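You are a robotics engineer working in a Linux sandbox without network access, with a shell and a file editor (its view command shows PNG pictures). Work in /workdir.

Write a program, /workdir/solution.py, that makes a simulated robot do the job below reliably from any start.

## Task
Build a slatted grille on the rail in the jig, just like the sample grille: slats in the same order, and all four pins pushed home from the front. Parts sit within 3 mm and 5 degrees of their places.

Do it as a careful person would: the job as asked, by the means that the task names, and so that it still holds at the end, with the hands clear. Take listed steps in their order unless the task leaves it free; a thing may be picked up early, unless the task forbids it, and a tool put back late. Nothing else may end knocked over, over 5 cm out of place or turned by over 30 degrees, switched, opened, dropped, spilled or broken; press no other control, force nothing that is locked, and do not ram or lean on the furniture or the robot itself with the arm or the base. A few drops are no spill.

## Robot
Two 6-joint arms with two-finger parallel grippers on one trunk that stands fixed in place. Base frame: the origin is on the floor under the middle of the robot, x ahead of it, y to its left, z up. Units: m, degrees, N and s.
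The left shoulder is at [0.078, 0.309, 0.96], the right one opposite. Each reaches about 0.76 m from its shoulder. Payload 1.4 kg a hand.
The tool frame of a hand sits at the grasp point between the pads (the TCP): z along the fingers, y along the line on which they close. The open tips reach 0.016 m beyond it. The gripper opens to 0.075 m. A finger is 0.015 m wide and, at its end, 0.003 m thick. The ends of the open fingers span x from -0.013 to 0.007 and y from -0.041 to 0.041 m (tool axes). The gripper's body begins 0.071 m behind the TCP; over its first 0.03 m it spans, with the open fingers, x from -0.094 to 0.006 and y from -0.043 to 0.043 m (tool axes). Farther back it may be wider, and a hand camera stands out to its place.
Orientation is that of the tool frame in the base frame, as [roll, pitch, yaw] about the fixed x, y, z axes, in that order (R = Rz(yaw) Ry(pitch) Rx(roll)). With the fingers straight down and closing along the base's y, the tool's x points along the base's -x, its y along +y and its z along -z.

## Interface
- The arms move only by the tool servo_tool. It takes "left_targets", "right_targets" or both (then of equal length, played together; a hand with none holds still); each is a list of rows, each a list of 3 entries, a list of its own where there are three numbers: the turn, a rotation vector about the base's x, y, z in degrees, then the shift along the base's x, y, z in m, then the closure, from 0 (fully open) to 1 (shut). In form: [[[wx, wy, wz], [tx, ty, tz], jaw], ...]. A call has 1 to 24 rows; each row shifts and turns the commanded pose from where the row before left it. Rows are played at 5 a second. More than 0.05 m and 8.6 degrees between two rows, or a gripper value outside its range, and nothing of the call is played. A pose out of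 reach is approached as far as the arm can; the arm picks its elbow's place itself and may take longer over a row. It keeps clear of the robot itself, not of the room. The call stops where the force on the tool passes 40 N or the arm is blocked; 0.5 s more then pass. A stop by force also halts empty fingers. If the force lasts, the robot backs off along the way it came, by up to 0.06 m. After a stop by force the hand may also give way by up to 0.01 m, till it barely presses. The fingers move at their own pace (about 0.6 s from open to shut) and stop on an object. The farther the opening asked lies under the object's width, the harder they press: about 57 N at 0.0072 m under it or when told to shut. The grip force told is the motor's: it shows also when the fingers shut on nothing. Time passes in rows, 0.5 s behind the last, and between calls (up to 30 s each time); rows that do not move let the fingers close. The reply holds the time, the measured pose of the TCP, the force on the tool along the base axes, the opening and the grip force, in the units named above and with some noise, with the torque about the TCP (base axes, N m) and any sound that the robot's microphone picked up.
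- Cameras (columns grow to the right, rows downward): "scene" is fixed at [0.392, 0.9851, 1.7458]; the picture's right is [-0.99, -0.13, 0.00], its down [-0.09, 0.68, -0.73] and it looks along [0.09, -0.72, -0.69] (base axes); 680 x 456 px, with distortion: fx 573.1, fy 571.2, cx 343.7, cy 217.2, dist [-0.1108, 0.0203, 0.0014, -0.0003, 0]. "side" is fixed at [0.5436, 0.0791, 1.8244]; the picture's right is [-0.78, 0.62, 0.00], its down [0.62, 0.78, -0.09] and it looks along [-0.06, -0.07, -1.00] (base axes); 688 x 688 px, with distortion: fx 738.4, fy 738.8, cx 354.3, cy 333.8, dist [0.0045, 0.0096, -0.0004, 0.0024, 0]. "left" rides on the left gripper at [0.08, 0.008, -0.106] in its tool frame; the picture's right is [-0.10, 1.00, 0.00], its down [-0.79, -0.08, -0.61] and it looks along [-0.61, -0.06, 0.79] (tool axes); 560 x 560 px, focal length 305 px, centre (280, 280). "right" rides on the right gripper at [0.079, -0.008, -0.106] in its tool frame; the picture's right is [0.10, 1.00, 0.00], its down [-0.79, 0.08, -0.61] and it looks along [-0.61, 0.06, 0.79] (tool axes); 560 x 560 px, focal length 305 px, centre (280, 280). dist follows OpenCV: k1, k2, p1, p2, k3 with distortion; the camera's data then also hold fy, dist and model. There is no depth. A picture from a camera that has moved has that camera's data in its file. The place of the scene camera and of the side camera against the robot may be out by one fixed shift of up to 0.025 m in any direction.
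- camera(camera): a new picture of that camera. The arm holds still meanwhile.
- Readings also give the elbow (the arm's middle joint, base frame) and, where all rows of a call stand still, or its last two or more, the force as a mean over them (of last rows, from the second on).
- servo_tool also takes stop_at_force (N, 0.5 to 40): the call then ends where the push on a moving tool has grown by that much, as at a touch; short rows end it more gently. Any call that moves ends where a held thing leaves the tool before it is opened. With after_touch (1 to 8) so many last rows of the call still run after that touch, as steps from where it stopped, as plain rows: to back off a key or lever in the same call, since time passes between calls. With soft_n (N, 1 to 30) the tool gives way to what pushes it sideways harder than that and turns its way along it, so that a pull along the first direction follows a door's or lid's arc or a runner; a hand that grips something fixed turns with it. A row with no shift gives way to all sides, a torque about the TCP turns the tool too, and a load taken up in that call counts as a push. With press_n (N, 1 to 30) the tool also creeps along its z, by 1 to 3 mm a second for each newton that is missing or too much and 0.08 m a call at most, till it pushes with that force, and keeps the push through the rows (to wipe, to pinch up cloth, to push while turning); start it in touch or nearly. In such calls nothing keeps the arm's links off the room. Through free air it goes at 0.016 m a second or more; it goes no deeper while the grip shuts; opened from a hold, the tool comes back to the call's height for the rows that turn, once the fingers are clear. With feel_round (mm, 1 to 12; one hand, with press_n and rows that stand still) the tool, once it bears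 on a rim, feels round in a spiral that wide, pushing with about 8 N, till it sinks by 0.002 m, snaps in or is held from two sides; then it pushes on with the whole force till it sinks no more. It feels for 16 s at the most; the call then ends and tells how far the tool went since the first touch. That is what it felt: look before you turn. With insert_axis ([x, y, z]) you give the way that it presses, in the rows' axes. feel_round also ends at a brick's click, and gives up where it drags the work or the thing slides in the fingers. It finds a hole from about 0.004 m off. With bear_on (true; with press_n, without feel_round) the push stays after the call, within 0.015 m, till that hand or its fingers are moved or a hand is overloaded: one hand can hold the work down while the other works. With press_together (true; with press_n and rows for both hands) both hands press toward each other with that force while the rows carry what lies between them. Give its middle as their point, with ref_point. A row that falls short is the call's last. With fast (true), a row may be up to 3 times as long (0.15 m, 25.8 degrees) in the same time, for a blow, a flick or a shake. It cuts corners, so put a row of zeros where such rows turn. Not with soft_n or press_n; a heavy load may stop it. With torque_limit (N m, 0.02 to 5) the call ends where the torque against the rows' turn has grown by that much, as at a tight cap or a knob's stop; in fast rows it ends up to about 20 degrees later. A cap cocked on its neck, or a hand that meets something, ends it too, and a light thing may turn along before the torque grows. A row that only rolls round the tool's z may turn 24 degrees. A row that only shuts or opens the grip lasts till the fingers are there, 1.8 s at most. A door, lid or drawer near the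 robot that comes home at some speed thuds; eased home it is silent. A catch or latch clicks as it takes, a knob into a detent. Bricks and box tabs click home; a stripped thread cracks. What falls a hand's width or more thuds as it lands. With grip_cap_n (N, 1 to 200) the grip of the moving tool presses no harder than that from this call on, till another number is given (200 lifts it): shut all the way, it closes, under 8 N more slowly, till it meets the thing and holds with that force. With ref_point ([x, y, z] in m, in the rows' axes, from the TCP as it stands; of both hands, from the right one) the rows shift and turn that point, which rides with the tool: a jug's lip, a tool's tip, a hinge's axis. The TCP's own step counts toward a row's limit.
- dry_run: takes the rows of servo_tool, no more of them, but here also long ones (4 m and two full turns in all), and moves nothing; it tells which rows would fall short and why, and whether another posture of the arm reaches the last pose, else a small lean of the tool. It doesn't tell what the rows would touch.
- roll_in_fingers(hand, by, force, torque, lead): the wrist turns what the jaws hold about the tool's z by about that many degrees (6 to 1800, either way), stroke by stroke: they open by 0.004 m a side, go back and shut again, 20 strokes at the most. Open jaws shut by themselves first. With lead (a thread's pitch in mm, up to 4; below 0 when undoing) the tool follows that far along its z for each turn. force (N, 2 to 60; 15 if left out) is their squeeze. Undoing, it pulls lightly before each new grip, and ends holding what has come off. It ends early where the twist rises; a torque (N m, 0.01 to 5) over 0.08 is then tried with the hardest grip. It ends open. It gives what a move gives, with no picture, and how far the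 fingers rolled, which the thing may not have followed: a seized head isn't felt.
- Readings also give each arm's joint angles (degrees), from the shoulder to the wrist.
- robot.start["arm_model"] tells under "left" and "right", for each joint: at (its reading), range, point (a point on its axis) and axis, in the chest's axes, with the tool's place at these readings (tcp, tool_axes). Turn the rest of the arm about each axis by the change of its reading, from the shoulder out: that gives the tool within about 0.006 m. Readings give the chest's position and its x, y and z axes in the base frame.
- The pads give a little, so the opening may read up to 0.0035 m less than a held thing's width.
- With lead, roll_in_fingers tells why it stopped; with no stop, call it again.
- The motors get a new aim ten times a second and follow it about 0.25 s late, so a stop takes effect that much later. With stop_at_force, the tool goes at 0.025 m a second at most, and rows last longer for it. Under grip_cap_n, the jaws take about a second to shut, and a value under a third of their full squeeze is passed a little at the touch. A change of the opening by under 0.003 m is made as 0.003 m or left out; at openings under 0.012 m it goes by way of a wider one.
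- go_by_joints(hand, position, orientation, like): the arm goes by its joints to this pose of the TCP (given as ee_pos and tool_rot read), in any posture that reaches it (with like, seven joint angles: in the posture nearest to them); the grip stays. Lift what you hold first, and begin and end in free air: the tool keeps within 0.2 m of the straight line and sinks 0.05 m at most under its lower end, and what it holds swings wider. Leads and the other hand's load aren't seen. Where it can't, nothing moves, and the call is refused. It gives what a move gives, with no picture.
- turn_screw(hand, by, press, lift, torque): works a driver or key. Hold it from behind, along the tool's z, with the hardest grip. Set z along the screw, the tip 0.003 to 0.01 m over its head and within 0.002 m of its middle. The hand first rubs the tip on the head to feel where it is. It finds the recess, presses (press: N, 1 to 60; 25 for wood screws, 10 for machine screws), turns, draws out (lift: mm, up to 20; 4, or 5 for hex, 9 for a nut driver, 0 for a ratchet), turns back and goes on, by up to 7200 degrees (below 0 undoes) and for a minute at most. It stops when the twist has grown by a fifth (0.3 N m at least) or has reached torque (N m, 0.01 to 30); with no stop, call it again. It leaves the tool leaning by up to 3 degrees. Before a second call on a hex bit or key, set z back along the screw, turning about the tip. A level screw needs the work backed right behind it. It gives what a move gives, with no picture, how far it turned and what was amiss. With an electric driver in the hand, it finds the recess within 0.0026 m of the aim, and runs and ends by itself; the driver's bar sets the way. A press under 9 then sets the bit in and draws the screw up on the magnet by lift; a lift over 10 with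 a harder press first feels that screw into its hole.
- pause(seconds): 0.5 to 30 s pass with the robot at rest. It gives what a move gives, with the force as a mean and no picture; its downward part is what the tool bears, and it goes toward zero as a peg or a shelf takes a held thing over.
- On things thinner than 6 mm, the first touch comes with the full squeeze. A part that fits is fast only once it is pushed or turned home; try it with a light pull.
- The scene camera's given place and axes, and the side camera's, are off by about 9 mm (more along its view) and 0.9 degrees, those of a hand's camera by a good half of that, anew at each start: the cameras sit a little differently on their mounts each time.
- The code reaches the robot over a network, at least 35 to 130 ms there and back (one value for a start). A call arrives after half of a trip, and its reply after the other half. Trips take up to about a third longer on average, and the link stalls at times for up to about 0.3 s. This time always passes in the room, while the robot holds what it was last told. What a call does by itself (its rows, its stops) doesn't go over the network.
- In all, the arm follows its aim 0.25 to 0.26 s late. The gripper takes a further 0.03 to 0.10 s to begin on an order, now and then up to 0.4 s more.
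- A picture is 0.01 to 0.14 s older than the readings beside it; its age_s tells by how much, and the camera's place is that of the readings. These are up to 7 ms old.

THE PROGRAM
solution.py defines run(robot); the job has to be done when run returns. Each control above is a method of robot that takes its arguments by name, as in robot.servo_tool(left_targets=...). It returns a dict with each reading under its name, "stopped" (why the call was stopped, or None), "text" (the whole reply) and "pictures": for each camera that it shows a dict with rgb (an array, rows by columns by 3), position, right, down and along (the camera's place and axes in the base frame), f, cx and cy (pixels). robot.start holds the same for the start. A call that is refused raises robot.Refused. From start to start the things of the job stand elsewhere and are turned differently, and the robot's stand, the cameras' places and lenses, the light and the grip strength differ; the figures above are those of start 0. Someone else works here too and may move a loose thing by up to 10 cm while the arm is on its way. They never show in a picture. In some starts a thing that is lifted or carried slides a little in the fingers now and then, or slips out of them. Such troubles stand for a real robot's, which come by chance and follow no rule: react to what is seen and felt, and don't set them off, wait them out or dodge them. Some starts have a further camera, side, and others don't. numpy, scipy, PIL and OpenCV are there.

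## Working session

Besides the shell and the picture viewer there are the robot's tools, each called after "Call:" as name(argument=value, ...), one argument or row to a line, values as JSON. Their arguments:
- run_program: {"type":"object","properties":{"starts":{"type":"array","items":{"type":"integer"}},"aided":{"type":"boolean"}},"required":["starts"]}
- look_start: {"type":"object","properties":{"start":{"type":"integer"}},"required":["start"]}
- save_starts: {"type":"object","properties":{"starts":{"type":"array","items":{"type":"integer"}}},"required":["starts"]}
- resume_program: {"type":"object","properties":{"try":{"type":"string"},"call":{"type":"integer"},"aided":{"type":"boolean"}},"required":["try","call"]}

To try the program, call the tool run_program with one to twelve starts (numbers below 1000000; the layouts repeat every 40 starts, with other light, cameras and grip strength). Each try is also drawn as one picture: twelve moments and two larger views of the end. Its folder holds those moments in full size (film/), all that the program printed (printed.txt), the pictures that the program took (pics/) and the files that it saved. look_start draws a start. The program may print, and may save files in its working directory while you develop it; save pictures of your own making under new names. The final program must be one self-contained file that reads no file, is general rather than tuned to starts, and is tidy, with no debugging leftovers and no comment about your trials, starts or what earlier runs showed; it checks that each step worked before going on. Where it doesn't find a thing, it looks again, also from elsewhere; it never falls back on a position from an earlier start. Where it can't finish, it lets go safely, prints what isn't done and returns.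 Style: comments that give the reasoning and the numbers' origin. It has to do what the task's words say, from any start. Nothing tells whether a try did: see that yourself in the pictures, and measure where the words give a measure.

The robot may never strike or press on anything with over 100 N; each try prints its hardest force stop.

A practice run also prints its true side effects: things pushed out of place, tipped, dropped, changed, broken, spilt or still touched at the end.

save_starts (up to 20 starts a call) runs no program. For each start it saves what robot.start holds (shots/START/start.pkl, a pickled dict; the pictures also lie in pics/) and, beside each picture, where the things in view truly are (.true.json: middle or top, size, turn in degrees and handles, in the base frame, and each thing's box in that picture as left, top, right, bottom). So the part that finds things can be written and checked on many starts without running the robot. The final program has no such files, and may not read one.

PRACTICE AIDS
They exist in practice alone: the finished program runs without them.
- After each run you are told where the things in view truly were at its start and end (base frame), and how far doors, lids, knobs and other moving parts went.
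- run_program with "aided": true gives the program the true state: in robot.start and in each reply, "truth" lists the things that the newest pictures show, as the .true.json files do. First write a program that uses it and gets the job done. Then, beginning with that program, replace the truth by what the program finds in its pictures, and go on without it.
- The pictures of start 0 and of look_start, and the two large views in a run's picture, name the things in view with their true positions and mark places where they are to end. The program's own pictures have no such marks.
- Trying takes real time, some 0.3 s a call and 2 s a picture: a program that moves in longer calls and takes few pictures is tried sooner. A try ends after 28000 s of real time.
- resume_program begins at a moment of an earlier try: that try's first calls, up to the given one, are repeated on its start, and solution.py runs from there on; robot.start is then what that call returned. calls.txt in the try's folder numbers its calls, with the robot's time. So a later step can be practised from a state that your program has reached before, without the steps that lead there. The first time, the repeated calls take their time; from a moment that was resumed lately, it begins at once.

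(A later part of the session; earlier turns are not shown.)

```bash
cd /workdir; ls; cat src/85_build.py
```

```text
build.py
dev
exp
lg
pics
ps
py
rg
runs
shots
sm
solution.py
src
src_028
src_030
src_033
src_034
src_036
src_043
src_045
src_048
start0


# ----------------------------------------------------------------------------
# Building the grille. Places are poses on the jig, and spots are points there in mm.
# ----------------------------------------------------------------------------

STILE_TOP = RAIL_TOP + 2 * SHOULDER
GROOVE_Y = 82       # the grooves' bottoms, flush with the tenons' inner faces
LEAN = 0.9 / TENON  # the most that a stile leans by its tenon's play


def moved(T, mm):
    return shifted(T, np.multiply(mm, MM))


def stile_place(side):
    return moved(spin(X, 90 * side), (0, side * STILE_Y, RAIL_TOP + SHOULDER))


def slat_place(kind, side, first, second, beyond=-1):
    """A slat with its ends' lower corners at two heights. The first end is on the given side, and
    that far beyond its groove's bottom."""
    T = moved(spin(X, np.arcsin((first - second) * MM / (2 * kind.half[1])) / DEG), Z * (first + second) / 2)
    T = T @ pose(Z * kind.half[2])
    return spin(Z, 90 - 90 * side) @ moved(T, Y * (GROOVE_Y + beyond - at(T, kind.shape.corners)[:, 1].max() / MM))


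def rail_place(side, first, second):
    """The top rail with the mouths of its mortises at two heights, the first on the given side."""
    T = moved(spin(X, side * np.arcsin((first - second) / (2 * JOINT_Y)) / DEG), Z * (first + second) / 2)
    return T @ pose(Z * RAIL.half[2])


def pin_place(side, height):
    return moved(spin(Y, -90), (-9, side * JOINT_Y, height))


def backs(part):
    """The spots at which a part is pushed home, and the way of that push."""
    middle = part.home[:3, 3] / MM
    if part.kind is PIN:
        return middle - [9 * X], X
    top = at(part.home, part.shape.corners)[:, 2].max() / MM
    sides = {STILE: [np.sign(middle[1]) * JOINT_Y], RAIL: [80, -80]}.get(part.kind, [55, -55])
    return np.array([(0, y, top) for y in sides]), -Z


class Builder(Hands):
    # A peck, row by row: the tip's depth in a hole (mm), and the share of the force behind it.
    PECK = np.array([-2, -5, -7, -7, -7, -6, -4.5, -3, -2, -1, 0, 1, 2, 2, 2, 2, 2, 2])
    PRESS = np.r_[np.zeros(12), 0.25, 0.5, 0.75, 1, 1, 1]

    newest = None  # the part that was built in last
    pushes = 0

    def spot(self, mm):
        return at(self.jig.place(), np.multiply(mm, MM))

    def tool_for(self, part, place):
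        return self.jig.place() @ np.array(place) @ inv(part.state)

    def base(self, host):
        """The jig's frame, or else that frame as it moves with a part that is built in."""
        return host.place() @ inv(host.home) if host else self.jig.place()

    def miss(self, part, place, spots, host=None):
        """How far (mm) those bits of the part that should be at the spots are from there."""
        return at(inv(self.base(host)) @ part.place() @ inv(place), np.multiply(spots, MM)) / MM - spots

    def sway(self, host, spot):
        return self.miss(host, host.home, spot) if host else np.zeros(3)

    def stand(self, lean=0.0, sway=0.0):
        """What is built stands straight till it is touched. Then it may lean back on its loose
        joints, and sway about that (both in degrees): to and fro, with a twist, and sideways."""
        built, ways = [part for part in self.parts if part.built], []
        for part in built:
            part.put(self.jig.place() @ turned(part.home, Y * lean * DEG, Z * RAIL_TOP * MM), doubt(0.7, 0.3), self.jig)
            side, height = part.home[1, 3] / (JOINT_Y * MM), max(0, part.home[2, 3] - RAIL_TOP * MM)
            twists = [np.r_[height * X, Y], np.r_[side * height * X, side * Y - height / (JOINT_Y * MM) * Z],
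                      np.r_[height * Y, -abs(side) * X] / 2]
            ways.append(adjoint(level(part.home)) @ np.transpose(twists) * sway * DEG)
        if built:
            self.belief.loosen(np.ravel([part.index for part in built]), np.vstack(ways) @ np.vstack(ways).T)

    def undisturbed(self):
        """Tells whether the pictures still show the stiles and the newest part in their places.
        One that they don't gets a closer look, and may turn out to be lost."""
        doubtful = [part for part in self.parts
                    if part.built and (part.kind is STILE or part is self.newest) and part.agreement < 0.55]
        for part in doubtful:
            log("DOUBT", part.kind.name, round(part.agreement, 2))  #DBG
            part.known = False
            self.proud(part)
        return not doubtful

    def bring(self, part, courses, watched):
        """Fetches the part and carries it to the first station of a course, whose side it gives. The other
        hand's camera goes to watch some spots from its side, and both cameras measure where the part is."""
        for _ in range(4):
            side = self.fetch(part, courses)
            arm, other, hold = part.parent, self.other(part.parent), part.state
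            postures = arm.solve(self.tool_for(part, courses[side]))
            self.make_way(arm, postures)
            self.travel(arm, postures[0])
            ahead, leeway = (-0.7, 28) if part.kind is PIN else (-0.3, 20)
            self.view(self.spot(watched), 0.16, (ahead, other.side, 0.8), leeway, [other], [part], postures)
            self.check_hold(arm, self.shoot(other))
            if self.undisturbed() and apart(hold, part.state) < (25 if part.kind is PIN else 8) * MM:
                return side
        raise Trouble(f"the {part.kind.name} keeps sliding in the fingers")

    def lead(self, part, place, step=4, shake=0.3):
        self.glide(part.parent, self.tool_for(part, place), step * MM, shake)

    def bear(self, part, places, spot, force, shares, shake=0.35):
        """Leads the part through places, or holds it at one, while it pushes at the spot with
        shares of the force."""
        arm = part.parent
        tools = np.broadcast_to(self.tool_for(part, places), (len(shares), 4, 4))
        self.slide(arm, tools, shake, np.outer(shares, arm.leaning(self.spot(spot), force)))

    def check_touch(self, part, leans=(0,)):
        """Measures a held part and the frame that it touches, which may have any of the leans."""
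        def agreement(lean):
            self.stand(lean, 0.5)
            fit = Fit(self.belief, [shot], self.bodies())
            fit.undo()
            log("   lean", lean, round(fit.overall(self.bodies()), 2))  #DBG
            return fit.overall(self.bodies())

        shot = self.shoot(self.other(part.parent))
        shot.frozen, shot.scenery = None, shot.robot
        self.stand(max(leans, key=agreement) if len(leans) > 1 else leans[0], 0.6)
        self.check_hold(part.parent, shot)

    def host(self, part, spot):
        """The built part that carries a part's hole at the spot, or None where that is the jig's rail."""
        kind = RAIL if part.kind is PIN else STILE
        return next((body for body in self.parts if body.built and body.kind is kind and body is not part
                     and spot[2] > RAIL_TOP and body.home[1, 3] * np.sign(spot[1]) > -MM), None)

    def seek(self, part, touch, spot, force, way=-Z, pivot=None):
        """Works a tip of the part down into its hole. At the place touch, the tip is in the hole's mouth,
        at the spot. The arm is good to 2 mm or so and a hole takes the tip from 1 mm off. So the tip pecks
        along the way till it sinks, aimed by where it was seen to land. A pivot is an end that is in already."""
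        host, free, offset, rise = self.host(part, spot), np.equal(way, 0), np.zeros(3), np.zeros(3)

        def displaced(mm):
            mm = mm + offset + self.sway(host, spot) * (1, 1, 0)
            if pivot is None:
                return moved(touch, mm)
            turn = np.cross(spot - pivot, mm - rise) / norm(spot - pivot) ** 2
            return moved(turned(touch, turn, pivot * MM), Y * mm + rise)

        if pivot is None:
            self.settle(part.parent, self.tool_for(part, displaced(self.PECK.min() * way)))
            self.check_touch(part)
            log("  AIM", self.miss(part, touch, spot).round(1), self.miss(part, touch, spot, host).round(1))  #DBG
        for peck in range(10):
            # The pictures have their errors too: a sunflower's pattern covers 1.5 mm round the aim.
            aim = 0.75 * np.sqrt(peck // 2) * np.array([np.cos(2.4 * peck), np.sin(2.4 * peck), 0]) * free
            first = 0 if peck else 2
            places = [displaced(aim + way * mm) for mm in self.PECK[first:]]
            self.bear(part, places, spot, -force * Z, self.PRESS[first:])
            log("  PECK", peck, aim.round(1), offset.round(1), self.miss(part, touch, spot, host).round(1))  #DBG
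            height = max(self.miss(part, touch, spot)[2] + 1, -7)
            self.bear(part, displaced(aim + height * Z), spot, -Z, [0.6, 0.3, 0.3], 0)
            self.check_touch(part)
            miss = self.miss(part, touch, spot, host)
            log("  SEEN", self.miss(part, touch, spot).round(1), miss.round(1))  #DBG
            if pivot is not None:
                astray = self.miss(part, touch, pivot, self.host(part, pivot))
                log("   pivot", astray.round(1))  #DBG
                if abs(astray[0]) > 5:
                    break
                rise = np.clip(rise - 0.5 * astray * Z, -4, 4)
            if miss[2] < -2.5 and abs(miss[0]) < 4 and abs(miss[1]) < 6:
                return
            offset = np.clip(offset + 0.5 * (aim - miss) * free, -4, 4)
        raise Trouble(f"the {part.kind.name} didn't go in")

    def thread(self, pin, touch, mouth):
        """Works a pin in, from the place where it touches its hole's mouth. It rubs about on the rim,
        and since a miss turns it in the fingers, it is measured before and after each time.
        On the rigid bottom rail it bears with a set force. At the top, the loose frame leans back at a
        fifth of a newton, and falls forward onto the pin when that meets the hole."""
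        arm, rail = pin.parent, self.host(pin, mouth)
        rows, depth, hold, offset = np.arange(46), 0, pin.state, np.zeros(3)
        for attempt in range(12):
            if depth < 2.5:
                self.settle(arm, self.tool_for(pin, moved(touch, -6 * X)))
                self.check_touch(pin)
                log("  AIM", self.miss(pin, touch, mouth).round(1), self.miss(pin, touch, mouth, rail).round(1))  #DBG
                if apart(hold, pin.state) > 0.045 or norm((hold - pin.state)[:3, 3]) > 6 * MM:
                    break
                aim, depth = moved(touch, self.sway(rail, mouth) + offset), -4
                self.settle(arm, self.tool_for(pin, moved(aim, depth * X)))
            pushes, widest, force = ((-4, 5, 9, 13), 2.5, 0) if rail or depth > 0 else ((-4, 0, 1.5, 2), 2, 1.5)
            radius, angle = np.interp(rows, (8, 28, 36, 45), (0, widest, widest, 0)), 0.6 * rows + 2.4 * attempt
            path = np.c_[np.interp(rows, (0, 8, 30, 40), np.maximum(depth, pushes)),
                         radius * np.cos(angle), radius * np.sin(angle)]
            self.bear(pin, [moved(aim, mm) for mm in path], mouth, force * X, ramp(rows, 7, 32), 0.55)
            self.check_touch(pin, np.arange(0, 4.1, 0.8) if rail else [0])
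            tip, head = self.miss(pin, touch, [mouth, mouth - 17 * X], rail)
            log("  RUB", attempt, self.miss(pin, touch, mouth).round(1), tip.round(1), head.round(1))  #DBG
            before, depth = depth, tip[0] if max(norm(tip[1:]), norm(tip - head)) < 5 else 0
            stalled = before > 0 and depth < before + 1.5
            # At the bottom a finger may meet the jig's post first; past the rail's front wall, a pin stays.
            if depth > (5.5 if stalled and not rail else 8):
                return self.lead(pin, moved(aim, depth * X), 2, 0)
            if stalled or depth < 2.5:
                depth, offset = 0, np.clip(offset - 0.5 * tip * (0, 1, 1), -3, 3)
        raise Trouble("the pin didn't go in")

    def sink(self, part, place, spots, force, enough):
        """Leads a part that has found its way in on to a place, and works it there if it sticks."""
        way, shares = unit(force), [0.4, 0.8, 1, 1, 1, 1, 0.5, 0, 0]
        for effort in (1, 2, 4):
            self.lead(part, place, 7)
            self.bear(part, place, np.mean(spots, 0), effort * force, shares, 0.2 + 0.15 * effort)
            log("  SINK", effort, self.miss(part, place, spots).round(1).tolist())  #DBG
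            if np.min(self.miss(part, place, spots) @ way) > -enough:
                return
            self.check_touch(part)
        raise Trouble(f"the {part.kind.name} sticks")

    def leave(self, part, spare):
        """Lets go of a part, draws the hand out to the front, and sees the part home. The loose frame
        leans after a finger that rubs on it, so the hand first stops bearing down, and goes well clear."""
        arm = part.parent
        arm.held, part.built = None, True
        self.grip(arm, arm.width + spare * MM)
        self.glide(arm, shifted(arm.aim(), Z * max(0, (arm.place() - arm.aim())[2, 3] + MM)), MM, 0.3)
        self.glide(arm, shifted(arm.aim(), -X * (self.HOVER + 0.05 * part.home[2, 3])), 5 * MM, 0.3)
        self.grip(arm, 0)
        if arm.width > self.EMPTY:
            arm.held, part.built = part, False
            raise Trouble(f"the {part.kind.name} came out with the hand")
        self.see_home(part, always=part.kind is PIN)

    def gauge(self, shots, pin, rail):
        """Finds how deep a pin is in its hole, and gives the agreement. A single fit may take the
        back of the head for its front, and so a pin that stands out for one that is home."""
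        home = self.base(rail) @ pin.home
        shots, slack = [self.freeze(shot, without=[pin]) for shot in shots], doubt((1, 0.7, 0.7), 2, level(home))
        starts = [moved(home, -mm * X) for mm in (0, 2, 4, 6, 9)] + [pin.place()]
        T, agreement, _ = max((polish(shots, PIN, T, slack) for T in starts),
                              key=lambda fit: fit[1] * (fit[0][0, 3] < home[0, 3] + 2 * MM))
        log("  gauge", round(float((pin.place() - home)[0, 3] / MM), 1), round(float((T - home)[0, 3] / MM), 1))  #DBG
        pin.put(T, slack, self.jig)
        return agreement

    def proud(self, part):
        """Measures how far (mm) the backs of a part in the grille still have to go."""
        spots, way = backs(part)
        rail = self.host(part, spots[0]) if part.kind is PIN else None
        leeway = 4 + (part.kind is not PIN) * LEAN * (spots[0, 2] - RAIL_TOP)
        slack = doubt(0.7 + 1.8 * np.abs(way), 3 if part.kind is PIN else 1, level(part.home))
        for toward in (None, (-1, 0.8, 0.5), (-1, -0.8, 0.5))[not part.known:]:
            eyes = [self.view(self.spot(spots), 0.16, toward, 25, of=[part])] if toward else self.arms
            self.stand(sway=0.4)
            part.state = moved(part.home, -way)
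            part.loosen(slack)
            shots = [self.look(eye) for eye in eyes]
            agreement = self.confirm(shots, part, 6 * slack)
            if part.kind is PIN:
                agreement = self.gauge(shots, part, rail)
            miss = self.miss(part, part.home, spots, rail)
            log("  PROUD", part.kind.name, round(agreement, 2), miss.round(1).tolist())  #DBG
            # An empty hole has half of what a pin's head would show.
            if agreement > (0.68 if part.kind is PIN else 0.5) and np.abs(np.cross(miss, way)).max() < leeway:
                part.agreement = 1
                return -miss @ way
        self.lose(part)

    def see_home(self, part, always=False):
        """Pushes a part until it is seen to be home: lightly for the last millimetres, since the
        joints are loose, and harder only while it is beyond the 3 mm that the task allows."""
        spots, way = backs(part)
        part.built, self.newest = True, part
        for force, enough in ((3, -np.inf if always else 1.8), (5, 2), (8, 2.5), (12, 3), (None, 3)):
            proud = self.proud(part)
            if proud.max() < enough:
                log("SET", part.kind.name)  #DBG
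                return
            if force:
                self.push(part, spots[proud.argmax()], force * way, max(0, proud.max()))
        raise Trouble(f"the {part.kind.name} won't go home")

    def push(self, part, spot, force, proud):
        """Pushes with shut fingertips on a part in the grille, which stands proud (mm) of the spot."""
        way = unit(force)
        tools, slant = self.fingertips(self.spot(spot - way * (proud + 6)), way, 20000)
        options = []
        for arm in self.arms:
            space = self.space(arm, alone=True)
            postures = arm.solve(np.stack([tools, shifted(tools, -way * self.HOVER / 2)], 1))
            costs = (slant / (20 * DEG)) ** 2 + self.strain(arm, postures).max(1) + 4 * stride(postures[:, 1], arm.q)
            options += itertools.islice(
                ((costs[i], arm, tools[i]) for i in cheapest(costs)
                 if arm.clearance(space, postures[i, 0], 2 * MM, 0) >= 2 * MM
                 and all(space.clearance(arm.shapes(q, 0)[2:-1], 0.015) >= 0.015 for q in postures[i])), 1)
        if not options:
            raise Trouble(f"no way to push the {part.kind.name}")
        _, arm, tool = min(options, key=lambda option: option[0])
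        log("PUSH", arm.name, round(_, 1), tool[:3, 2].round(2), (arm.solve(tool) / DEG).round())  #DBG
        stroke = proud + 7 + max(0, spot[2] - RAIL_TOP) * LEAN * way[0]  # at the top, the frame gives way
        before, aside = shifted(tool, -way * self.HOVER / 2), np.zeros(3)
        arm.opening, self.pushes = 0, self.pushes + 1
        self.make_way(arm, [arm.solve(tool)])
        self.travel(arm, arm.solve(before))
        self.look(arm)
        self.settle(arm, tool)
        # Friction in the wrist can take the tip aside by half a pin's head, so it is steered as it goes.
        for far in np.linspace(0, stroke, int(stroke / 3.5) + 2)[1:]:
            self.glide(arm, moved(tool, way * far - aside), 1.5 * MM, 0.4)
            log("  STEER", round(far, 1), ((arm.place() - tool)[:3, 3] / MM).round(1))  #DBG
            aside = np.clip(aside + 0.6 * (arm.place() - tool)[:3, 3] / MM * np.equal(way, 0), -6, 6)
        # A pin's tip may catch on the mortise's back wall, 4 mm short of home; so the push comes twice.
        shares = [0.3, 0.6, 1, 1, 0.3, 0, 0.5, 1, 1, 1, 0.5, 0, 0]
        self.slide(arm, [moved(tool, way * stroke - aside)] * len(shares), 0.2,
                   np.outer(shares, arm.leaning(self.spot(spot), force)))
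        log("  PUSHED", ((arm.place() - tool)[:3, 3] / MM - way * stroke).round(1))  #DBG
        self.glide(arm, tool, 2 * MM)  # slowly, so that the frame doesn't fall forward
        self.glide(arm, before)

    # --- the parts

    def unstack(self, side):
        """A stile that has come out again can't go back past the slats. So those are drawn out of
        the other groove, toward the open side, and laid on the bench."""
        slats = [part for part in self.parts if part.kind in SLATS.values() and part.home is not None]
        for slat in sorted(slats, key=lambda slat: -slat.home[2, 3]):
            slat.built = False
            if not slat.known:
                self.find_again(slat)
            if slat.known and slat.place()[2, 3] > self.spot(RAIL_TOP * Z)[2] and slat.parent not in self.arms:
                for _, arm, _, tools, opening in self.passing_picks(slat)[:1]:
                    log("UNSTACK", slat.kind.name, arm.name)  #DBG
                    self.pick(slat, arm, tools, opening)
                    self.glide(arm, moved(arm.aim(), side * 14 * Y), 4 * MM)
                    self.put_down(slat)
                    self.find_again(slat)

    def set_stile(self, part):
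        side = np.sign(part.home[1, 3])
        touch, mouth = moved(part.home, Z * TENON), np.array([0, side * JOINT_Y, RAIL_TOP])
        self.unstack(side)
        self.bring(part, {0: [moved(touch, (0, -side * 18, 14)), touch, part.home]},
                   mouth + np.outer((0, 60, 120, 180), Z))
        self.seek(part, touch, mouth, 2.5)
        self.sink(part, part.home, [mouth], -4 * Z, 4)
        self.leave(part, 16)

    def set_slat(self, part):
        """A slat is only 2 mm shorter than the gap between the tenons, so it goes in aslant: first
        one end, along that tenon's face, and then the other."""
        stack = (part.home[2, 3] - part.kind.half[2]) / MM
        top, low = STILE_TOP, max(STILE_TOP - 35, stack + 4)
        heights = (top + 32, top + 70, -4), (low, top + 25), (stack + 10, stack + 10)
        side = self.bring(part, {side: [slat_place(part.kind, side, *ends) for ends in heights] for side in (1, -1)},
                          [(0, y, top + z) for y in (-78, 78) for z in (0, 25)])
        place, first, second = functools.partial(slat_place, part.kind, side), side * 78 * Y, -side * 79 * Y
        self.lead(part, place(top + 12, top + 43, -4), 6)
        # Between pecks the end also comes off the tenon, which it would drag about.
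        self.seek(part, place(top, top + 31, 0.5), first + top * Z, 2, 0.7 * side * Y - Z)
        self.lead(part, place(low, top + 25, 2))
        self.lead(part, place(low, top + 9, 2))
        self.seek(part, place(low, top, 0), second + top * Z, 2, pivot=first + low * Z)
        self.lead(part, place(low, low))
        # The lower finger is 3 to 7 mm thick there; the slat drops by that when it is let go. The lowest
        # is let go higher up: worked about at the stiles' feet, it could lever one out of its mortise.
        above, force = (13, 0.25) if stack < RAIL_TOP + 1 else (3, 1)
        self.sink(part, place(stack + above, stack + above), backs(part)[0], -force * Z, 8)
        self.leave(part, 5)

    def set_rail(self, part):
        """Like a slat, the rail goes on one end after the other. The first stays only 5 mm on meanwhile,
        since a mortise with 0.2 mm of play binds if it is deeper and more aslant."""
        tips = STILE_TOP + TENON
        heights = (tips + 20, tips + 30), (tips, tips + 5), (STILE_TOP + 8, STILE_TOP + 8)
        side = self.bring(part, {side: [rail_place(side, *ends) for ends in heights] for side in (1, -1)},
                          [(0, y, tips + z) for y in (-JOINT_Y, JOINT_Y) for z in (-15, 35)])
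        first, second = (np.array([0, end * JOINT_Y, tips]) for end in (side, -side))
        self.seek(part, rail_place(side, tips, tips + 10), first, 2)
        self.seek(part, rail_place(side, tips - 5, tips), second, 2.5, -0.8 * Z, first - 5 * Z)
        self.sink(part, moved(part.home, 3 * Z), backs(part)[0], -2 * Z, 8)
        self.leave(part, 5)

    def set_pin(self, part):
        """The fingers that hold a pin's head meet the rail before that does, so it is let go short
        of home and pushed the rest of the way."""
        mouth = part.home[:3, 3] / MM
        outside, touch, inside = (moved(part.home, -mm * X) for mm in (40, 17, 6))
        self.bring(part, {0: [outside, inside]}, mouth - np.outer((0, 4, 8, 25, 35), X))
        self.thread(part, touch, mouth)
        self.leave(part, 8)


# ----------------------------------------------------------------------------
# The job
# ----------------------------------------------------------------------------

class Job(Builder):
    TRIES = 8

    def persist(self, step, *details):
        """Does a step, and after a trouble does it again."""
        for attempt in range(self.TRIES):
            try:
                if attempt:
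                    self.back_out(attempt % 2 == 0)
                return step(*details)
            except (Trouble, self.robot.Refused) as trouble:
                log("TROUBLE", trouble, ">".join(f.name for f in traceback.extract_tb(trouble.__traceback__)[-4:]))  #DBG
                checkpoint(self, "trouble")  #DBG
                if isinstance(trouble, Stuck) or attempt == self.TRIES - 1:
                    raise Trouble(trouble) from None

    def back_out(self, afresh):
        """Draws the hands straight away from the grille. Afresh, they put down what they hold."""
        grille = Space([(body.shape, body.place()) for body in self.bodies() if body.built or body is self.jig]
                       + self.ghosts())
        self.pace = self.WARY
        for arm in self.arms:
            part = arm.held
            shapes = [(part.shape, part.place())] if part else arm.shapes(arm.q, arm.width)[:2]
            way = Z if part and part.kind is not PIN else -X
            far = next((far for far in np.arange(0, 0.25, 0.01) if grille.clearance(
                [(shape, shifted(T, way * far)) for shape, T in shapes], 0.012, bench=0) >= 0.012), 0)
            if far:
                with contextlib.suppress(Trouble):  # then the next route has to find the way out
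                    self.glide(arm, shifted(arm.aim(), way * far), 5 * MM, 0.3)
        for arm in self.arms:
            if arm.held:
                with contextlib.suppress(Trouble):  # it has to be put down all the same
                    self.check_hold(arm)
            if arm.held and afresh:
                self.put_down(arm.held)

    def add(self, kind, home, step):
        """Builds in a part of a kind. One that is lost and isn't on the bench may have fallen into place."""
        if self.missing(kind):
            self.find_again(self.missing(kind)[0])
        stock = [part for part in self.parts if part.kind is kind and (part.home is home or not part.built)]
        # Of the others, what is held or lies about comes first, and then what is nearest the robot.
        # One that can't be got at waits till its like are out of the way.
        part = min(stock, key=lambda part: (not part.built, part.hemmed, part.known, part.parent in self.fixtures,
                                            part.home is not home, part.place()[0, 3]))
        for arm in self.arms:
            if arm.held and arm.held is not part:
                self.put_down(arm.held)
        part.home = home
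        (step if part.known and not part.built else self.see_home)(part)
        checkpoint(self, "part")  #DBG

    def advance(self, steps):
        """Does the last of the steps, and first any earlier one whose part has come out again."""
        self.undisturbed()
        for kind, home, step in steps:
            if home is steps[-1][1] or not any(part.built and part.home is home for part in self.parts):
                self.stand()
                self.add(kind, home, step)

    def check_pin(self, kind, home, step):
        """Looks from the side, where a gap under the pin's head shows best."""
        self.view(self.spot(home[:3, 3] / MM - 9 * X), 0.14, (-0.5, -np.sign(home[1, 3]), 0.5), 30,
                  of=[part for part in self.parts if part.kind is kind])
        self.add(kind, home, step)

    def build(self):
        self.persist(self.find_fixtures)
        order = self.persist(self.read_sample)
        self.order = order  #DBG
        self.persist(self.find_parts)
        checkpoint(self, "survey")  #DBG
        self.assemble(order)

    def assemble(self, order):
        stacks = RAIL_TOP + np.cumsum([0] + [SLAT_WIDTH[material] for material in order])
        steps = [(STILE, stile_place(side), self.set_stile) for side in (1, -1)]
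        steps += [(SLATS[material], slat_place(SLATS[material], 1, stack, stack), self.set_slat)
                  for material, stack in zip(order, stacks)]
        steps += [(RAIL, rail_place(1, STILE_TOP, STILE_TOP), self.set_rail)]
        # The upper pins go first, since they rock the frame.
        steps += [(PIN, pin_place(side, height), self.set_pin)
                  for height in (STILE_TOP + HOLE_DEPTH, RAIL_TOP - HOLE_DEPTH) for side in (1, -1)]
        for p, s in itertools.product(self.parts, steps): p.home = s[1] if p.home is not None and np.allclose(p.home, s[1]) else p.home  #DBG
        skip = sum(part.built for part in self.parts)  #DBG
        for done in range(len(steps)):
            if done < skip: continue  #DBG
            self.persist(self.advance, steps[:done + 1])
        # Pushing one pin may work another one out, so they are checked till none needs a push.
        for _ in range(4):
            pushes = self.pushes
            for step in steps[-4:]:
                self.persist(self.check_pin, *step)
            if self.pushes == pushes:
                break

    def clear_away(self):
        self.back_out(afresh=True)
        for arm in self.arms:
            self.travel(arm, arm.parked)


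def run(robot):
    job = Job(robot)
    try:
        job.build()
        print("The grille is built.")
    except Trouble as trouble:
        undone = [part.kind.name for part in job.parts if not part.built]
        print(f"Not finished: {trouble}. Not built in: {', '.join(undone) or 'nothing else'}.")
    try:
        job.persist(job.clear_away)
    except Trouble as trouble:
        print(f"The hands are not clear: {trouble}.")
```

```bash
cd /workdir; ./ps 048_start381 | cut -c1-200 | tail -60; cat exp/pop3.py
```

```text
[125] SET stile
[179] PROUD white slat 0.97 [[-0.0, 0.1, -0.1], [-0.1, 0.1, -0.3]]
[179] SET white slat
[228] PROUD beech slat 0.98 [[0.8, -0.0, -0.0], [-0.3, -0.0, -0.0]]
[228] SET beech slat
[296] PROUD walnut slat 0.97 [[-0.5, 0.6, -0.2], [-0.1, 0.6, -0.5]]
[296] SET walnut slat
[344] PROUD beech slat 0.98 [[-1.6, 0.3, -0.0], [-0.0, 0.3, 0.1]]
[344] SET beech slat
[394] PROUD white slat 0.96 [[-0.7, 0.0, -0.3], [-0.2, 0.0, 0.1]]
[394] SET white slat
[445] PROUD beech slat 0.97 [[-0.0, 0.3, -0.5], [0.4, 0.3, -0.7]]
[445] SET beech slat
[495] PROUD white slat 0.91 [[0.0, 0.1, 0.2], [-0.3, 0.1, -0.2]]
[495] SET white slat
[546] PROUD beech slat 0.96 [[-0.4, 0.0, -0.3], [-0.5, 0.0, -0.7]]
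[546] SET beech slat
[597] PROUD walnut slat 0.98 [[-0.7, 0.1, -0.8], [-0.5, 0.1, -0.6]]
[597] SET walnut slat
[647] PROUD beech slat 0.98 [[-0.7, -0.2, -0.6], [-1.0, -0.2, 0.1]]
[647] SET beech slat
[696] PROUD white slat 0.97 [[-0.3, 0.1, -1.0], [-0.5, 0.1, -0.8]]
[696] SET white slat
[746] PROUD top rail 0.99 [[0.6, 0.8, -0.0], [0.6, 0.8, -0.1]]
[746] SET top rail
R 0 [13.3 0.1 0.3] |g -3.8 -4.1 |[772] PROUD pin 0.96 [[-4.0, -0.0, -1.1]]
[772] PUSH left 2.6 [ 0.98 -0.19 0.05] [-51. -89. 134. -49. 40. 14.]
 [ 0.6 -0.8 -1.2] | [ 3.9 0.6 -0.1] | [ 7.7 -0.5 -0.1] | [11.6 0.2 0.2] | [14.4 0.8 0. ] | [16.6 0.4 -1. ] |[782] PUSHED [0.5 0.1 1.4]
g 0.1 0.1 |[786] PROUD pin 0.96 [[0.1, -0.0, -0.4]]
[786] SET pin
R 0 [13.3 -0.4 0.1] |g -4.0 -4.1 |[814] PROUD pin 0.94 [[-4.1, -0.1, -1.1]]
[814] PUSH left 3.5 [ 0.98 -0.21 0.02] [-68. -56. 90. -36. 56. 57.]
 [2.6 0.9 0.3] | [ 4.7 -0. 1.3] | [ 7.8 0.1 -1.2] | [11.4 0.8 -2.4] | [14.9 -0. 0.6] | [17.1 -0.5 0.9] |[824] PUSHED [ 0.2 -1. -0.3]
g -0.1 -0.2 |[828] PROUD pin 0.93 [[-0.2, -0.7, -0.5]]
[828] SET pin
R 0 [ 4.9 -1.2 1.8] |R 1 [22.1 -1. -7.4] |R 2 [-0.2 -1.5 3.7] |R 3 [ 5.6 -0.4 1.5] |R 4 [21.4 -0.9 -0.1] |g -0.1 -0.1 |[882] PROUD pin 0.72 [[-0.1, 0.5, -0.1]]
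[882] PUSH left 4.8 [ 0.88 -0.05 -0.47] [-45. -64. 127. -28. 36. -45.]
 [ 1.5 -0. -1.3] | [ 4.7 -0.6 -0.3] | [ 6.3 0.7 -0.5] |[890] PUSHED [ 2.1 -1.5 3.7]
g -0.8 -0.9 |[894] PROUD pin 0.7 [[-0.8, 1.3, -0.6]]
[894] SET pin
R 0 [4.6 0.2 0. ] |R 1 [13.3 -0.6 -0.1] |g -2.4 -2.7 |[932] PROUD pin 0.91 [[-2.7, -0.2, -1.0]]
[932] PUSH left 3.6 [ 0.87 -0.3 -0.39] [-57. -47. 104. -30. 35. -72.]
 [ 1.4 -0.9 0.4] | [ 4.4 -0.7 0. ] | [ 7.7 -0. 0.1] |[940] PUSHED [-1.2 -0.6 -0.3]
g 0.3 0.7 |[944] PROUD pin 0.87 [[0.7, -0.6, -0.3]]
[944] SET pin
g -0.4 -0.6 |[947] PROUD pin 0.91 [[-0.6, -0.5, -0.7]]
[947] SET pin
g -0.6 -1.0 |[950] PROUD pin 0.84 [[-1.0, 0.2, -0.1]]
[950] SET pin
g -4.5 -4.6 |[953] PROUD pin 0.53 [[-4.6, 0.2, 0.2]]
g -1.0 -5.9 |[955] PROUD pin 0.33 [[-5.8, 0.4, 0.1]]
g -4.0 -8.7 |[957] PROUD pin 0.45 [[-8.7, -0.7, 0.7]]
[957] TROUBLE the pin is not where it was add>see_home>proud>lose
[966] TROUBLE no way to pick up the pin bring>fetch>take_up>draw_near
[967] TROUBLE no way to pick up the pin bring>fetch>take_up>draw_near
[968] TROUBLE no way to pick up the pin bring>fetch>take_up>draw_near
[969] TROUBLE no way to pick up the pin bring>fetch>take_up>draw_near
[970] TROUBLE no way to pick up the pin bring>fetch>take_up>draw_near
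[971] TROUBLE no way to pick up the pin bring>fetch>take_up>draw_near
[972] TROUBLE no way to pick up the pin bring>fetch>take_up>draw_near

class Pop(Job):
    def state(self, tag):
        st = [k for k in self.robot.truth if 'stile' in k['name']]
        log('ST', tag, [(k['centre'], k['yaw'], k.get('tilt')) for k in st])
        k = max(st, key=lambda k: k['centre'][1])
        if abs(k['centre'][2] - 0.909) > 0.012 or 12 < (k.get('tilt') or 0) < 168 or abs(k['centre'][1] - self.left) > 0.01:
            print('POP', tag); raise Over
    def sink(self, part, place, spots, force, enough):
        if part.home[1, 3] > 0: return Job.sink(self, part, place, spots, force, enough)
        self.robot.camera(camera='scene'); arm = part.parent
        self.left = max(k['centre'][1] for k in self.robot.truth if 'stile' in k['name'])
        for i in range(36):
            self.lead(part, place, 7); self.state(f'{i} lead')
            self.bear(part, place, np.mean(spots, 0), force, [0.4, 0.8, 1, 1, 1, 1, 0.5, 0, 0], 0.35); self.state(f'{i} bear')
            arm.held = None; here = arm.aim()
            self.grip(arm, arm.width + 16 * MM); self.state(f'{i} open')
            self.glide(arm, shifted(arm.aim(), Z * max(0, (arm.place() - arm.aim())[2, 3] + MM)), MM, 0.3)
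            self.glide(arm, shifted(arm.aim(), -X * (self.HOVER + 0.05 * part.home[2, 3])), 5 * MM, 0.3); self.state(f'{i} draw')
            self.grip(arm, 0); self.state(f'{i} shut')
            self.grip(arm, 44 * MM); self.glide(arm, self.tool_for(part, place), 8 * MM, 0.3); self.grip(arm, 0); self.state(f'{i} grip')
            if arm.width < 0.02: print('missed', i); raise Over
            self.glide(arm, moved(arm.aim(), 13 * Z), 5 * MM, 0.3); self.state(f'{i} lift')
        raise Over
def main(robot):
    try: Pop(robot).build()
    except Over: pass
run = main
```

```bash
cd /workdir; cat src/25_parts.py | head -120
```

```text
# ----------------------------------------------------------------------------
# The things of the job. Sizes (mm) were measured by fitting these shapes to pictures.
# Fixtures have their origin on the bench, x away from the robot. Slats, stiles and
# the rail have theirs in the middle: x through the grille, y along them.
# ----------------------------------------------------------------------------

RAIL_TOP = 80     # top of the bottom rail over the bench, in the jig and in the sample
SHOULDER = 89.5   # half a stile's length without its tenons
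TENON = 22        # a tenon's length
JOINT_Y = 89      # mortises and pin holes, from a rail's middle
HOLE_DEPTH = 11   # pin holes, from a rail's mortised face
STILE_Y = 87      # a stile's middle, from the grille's
SLAT_WIDTH = {BEECH: 20, WHITE: 13, WALNUT: 13}
SLAT_COUNT = {BEECH: 5, WHITE: 4, WALNUT: 2}
SLOTS = range(-95, 96, 38)            # a rack's slots along its x, their floor 8 mm up
SOCKETS = (-67.5, -22.5, 22.5, 67.5)  # the pin block's holes along its y


def add_rail(shape, back, face):
    """A rail between the heights of its plain back and its mortised face."""
    out = np.sign(face - back)
    shape.box(9, 100, (back, face), BEECH, 0.1)
    for end in (JOINT_Y, -JOINT_Y):
        shape.patch((0, end, face), X, out * Y, oblong(4.15, 7.1), BEECH, HOLE)
        for side in (1, -1):
            shape.patch((9 * side, end, face - out * HOLE_DEPTH), side * Y, Z, ring(2.9, 10), BEECH, HOLE)
    return shape


def add_screws(shape, places):
    for place in places:
        shape.patch(place, X, Y, ring(3.5, 8), PINE, BLUE).screws.append(np.multiply(place, MM))
    return shape


def jig_shape():
    shape = add_rail(Shape(), 40, RAIL_TOP).box(40, 125, (0, 40), PINE, 0.8)
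    for side in (1, -1):
        shape.box(14, (side * 100.5, side * 122), (40, 140), PINE, 0.8)
        shape.box((side * 9.5, side * 30), 70, (40, 68), PINE, 0.8)
    return add_screws(shape, itertools.product((28, -28), (112, -112), [40])).done()


def rack_shape(veiled):
    """Until the parts are surveyed, a veil over each seat hides what a part there would hide."""
    shape = Shape().box(112, 60, (0, 8), PINE, 0.8)
    walls = [-112] + [slot + half for slot in SLOTS for half in (-3.5, 3.5)] + [112]
    for ridge in zip(walls[::2], walls[1::2]):
        shape.box(ridge, 60, (8, 12), PINE, 0.8)
    for slot in SLOTS if veiled else ():
        shape.bulk((slot - 2, slot + 2), 81, (12, 26), ROBOT)
    return add_screws(shape, [(-106, 54, 12), (106, -54, 12)]).done()


def block_shape():
    return add_screws(Shape().box(18, 90, (0, 16), PINE, 0.8), [(-12, 84, 16), (12, -84, 16)]).done()


def sample_shape():
    low, high = RAIL_TOP, RAIL_TOP + 2 * SHOULDER
    shape = Shape().box(39.5, 110, (0, 39.5), PINE, 0.8).bulk(3, 80, (low, high), ANY)
    shape.box(9, 100, (40, low), BEECH).box(9, 100, (high, high + 32), BEECH)
    return shape.box(9, (74, 100), (low, high), BEECH).box(9, (-74, -100), (low, high), BEECH).done()


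def stile_shape():
    """The groove is on the side of +z."""
    shape = Shape().box(9, SHOULDER, (-13, 5), BEECH, 0.1)
    for end in (1, -1):
        shape.box((end * 3.9, end * 9), SHOULDER, (5, 13), BEECH, 0.1)
        shape.box(3.85, (end * SHOULDER, end * (SHOULDER + TENON)), (-9, 5), PINE, 0.8)
        for side in (1, -1):
            shape.patch((3.85 * side, end * (SHOULDER + HOLE_DEPTH), STILE_Y - JOINT_Y), side * Y, Z,
                        ring(3.3, 10), PINE, HOLE)
    return shape.done()


def pin_shape():
    """The origin is under the head, and the shaft points along -z."""
    return Shape().rod((6.2, 5.2), (0, 9), WALNUT).rod((2.8, 2.8), (-17, 0), WALNUT).done()


class Kind:
    """A sort of thing: its shape, the turns that leave it the same, the ways it can lie, and
    a rough shape by which to spot it."""

    def __init__(self, name, shape, same, rests, rough=None):
        self.name, self.shape, self.same = name, shape, np.array(same)
        self.rests = [shifted(T, -Z * at(T, shape.corners)[:, 2].min()) for T in rests]
        self.rough = rough.done() if rough else shape
        self.half = self.rough.corners.max(0)


UPRIGHT, FLAT, UPSIDE_DOWN = spin(Y, 0), spin(Y, 90), spin(Y, 180)
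END_FOR_END = [UPRIGHT, spin(Z, 180)]
JIG = Kind("jig", jig_shape(), END_FOR_END, [UPRIGHT],
           Shape().box(9, 100, (64, RAIL_TOP), BEECH).box(40, 125, (0, 40), PINE))
RACK = Kind("rack", rack_shape(veiled=True), END_FOR_END, [UPRIGHT], Shape().box(112, 60, (0, 12), PINE))
BARE_RACK = rack_shape(veiled=False)
BLOCK = Kind("pin block", block_shape(), END_FOR_END, [UPRIGHT])
SAMPLE = Kind("sample grille", sample_shape(), END_FOR_END, [UPRIGHT],
              Shape().box(39.5, 110, (0, 40), PINE).box(9, 100, (40, 291), BEECH))
STILE = Kind("stile", stile_shape(), END_FOR_END, [FLAT, UPRIGHT], Shape().box(9, SHOULDER, 13, BEECH))
RAIL = Kind("top rail", add_rail(Shape(), 16, -16).done(), END_FOR_END, [UPRIGHT, FLAT])
# A fallen pin leans on its head's rim and its tip: 3.5 mm down over 17 mm is 11 degrees.
PIN = Kind("pin", pin_shape(), [spin(Z, a) for a in range(0, 360, 15)], [spin(Y, 79), UPRIGHT, UPSIDE_DOWN])
SLATS = {material: Kind(name + " slat", Shape().box(3, 81, SLAT_WIDTH[material] / 2, material, 0.85).done(),
                        END_FOR_END + [spin(X, 180), UPSIDE_DOWN], [FLAT, UPRIGHT])
         for material, name in ((BEECH, "beech"), (WHITE, "white"), (WALNUT, "walnut"))}
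```

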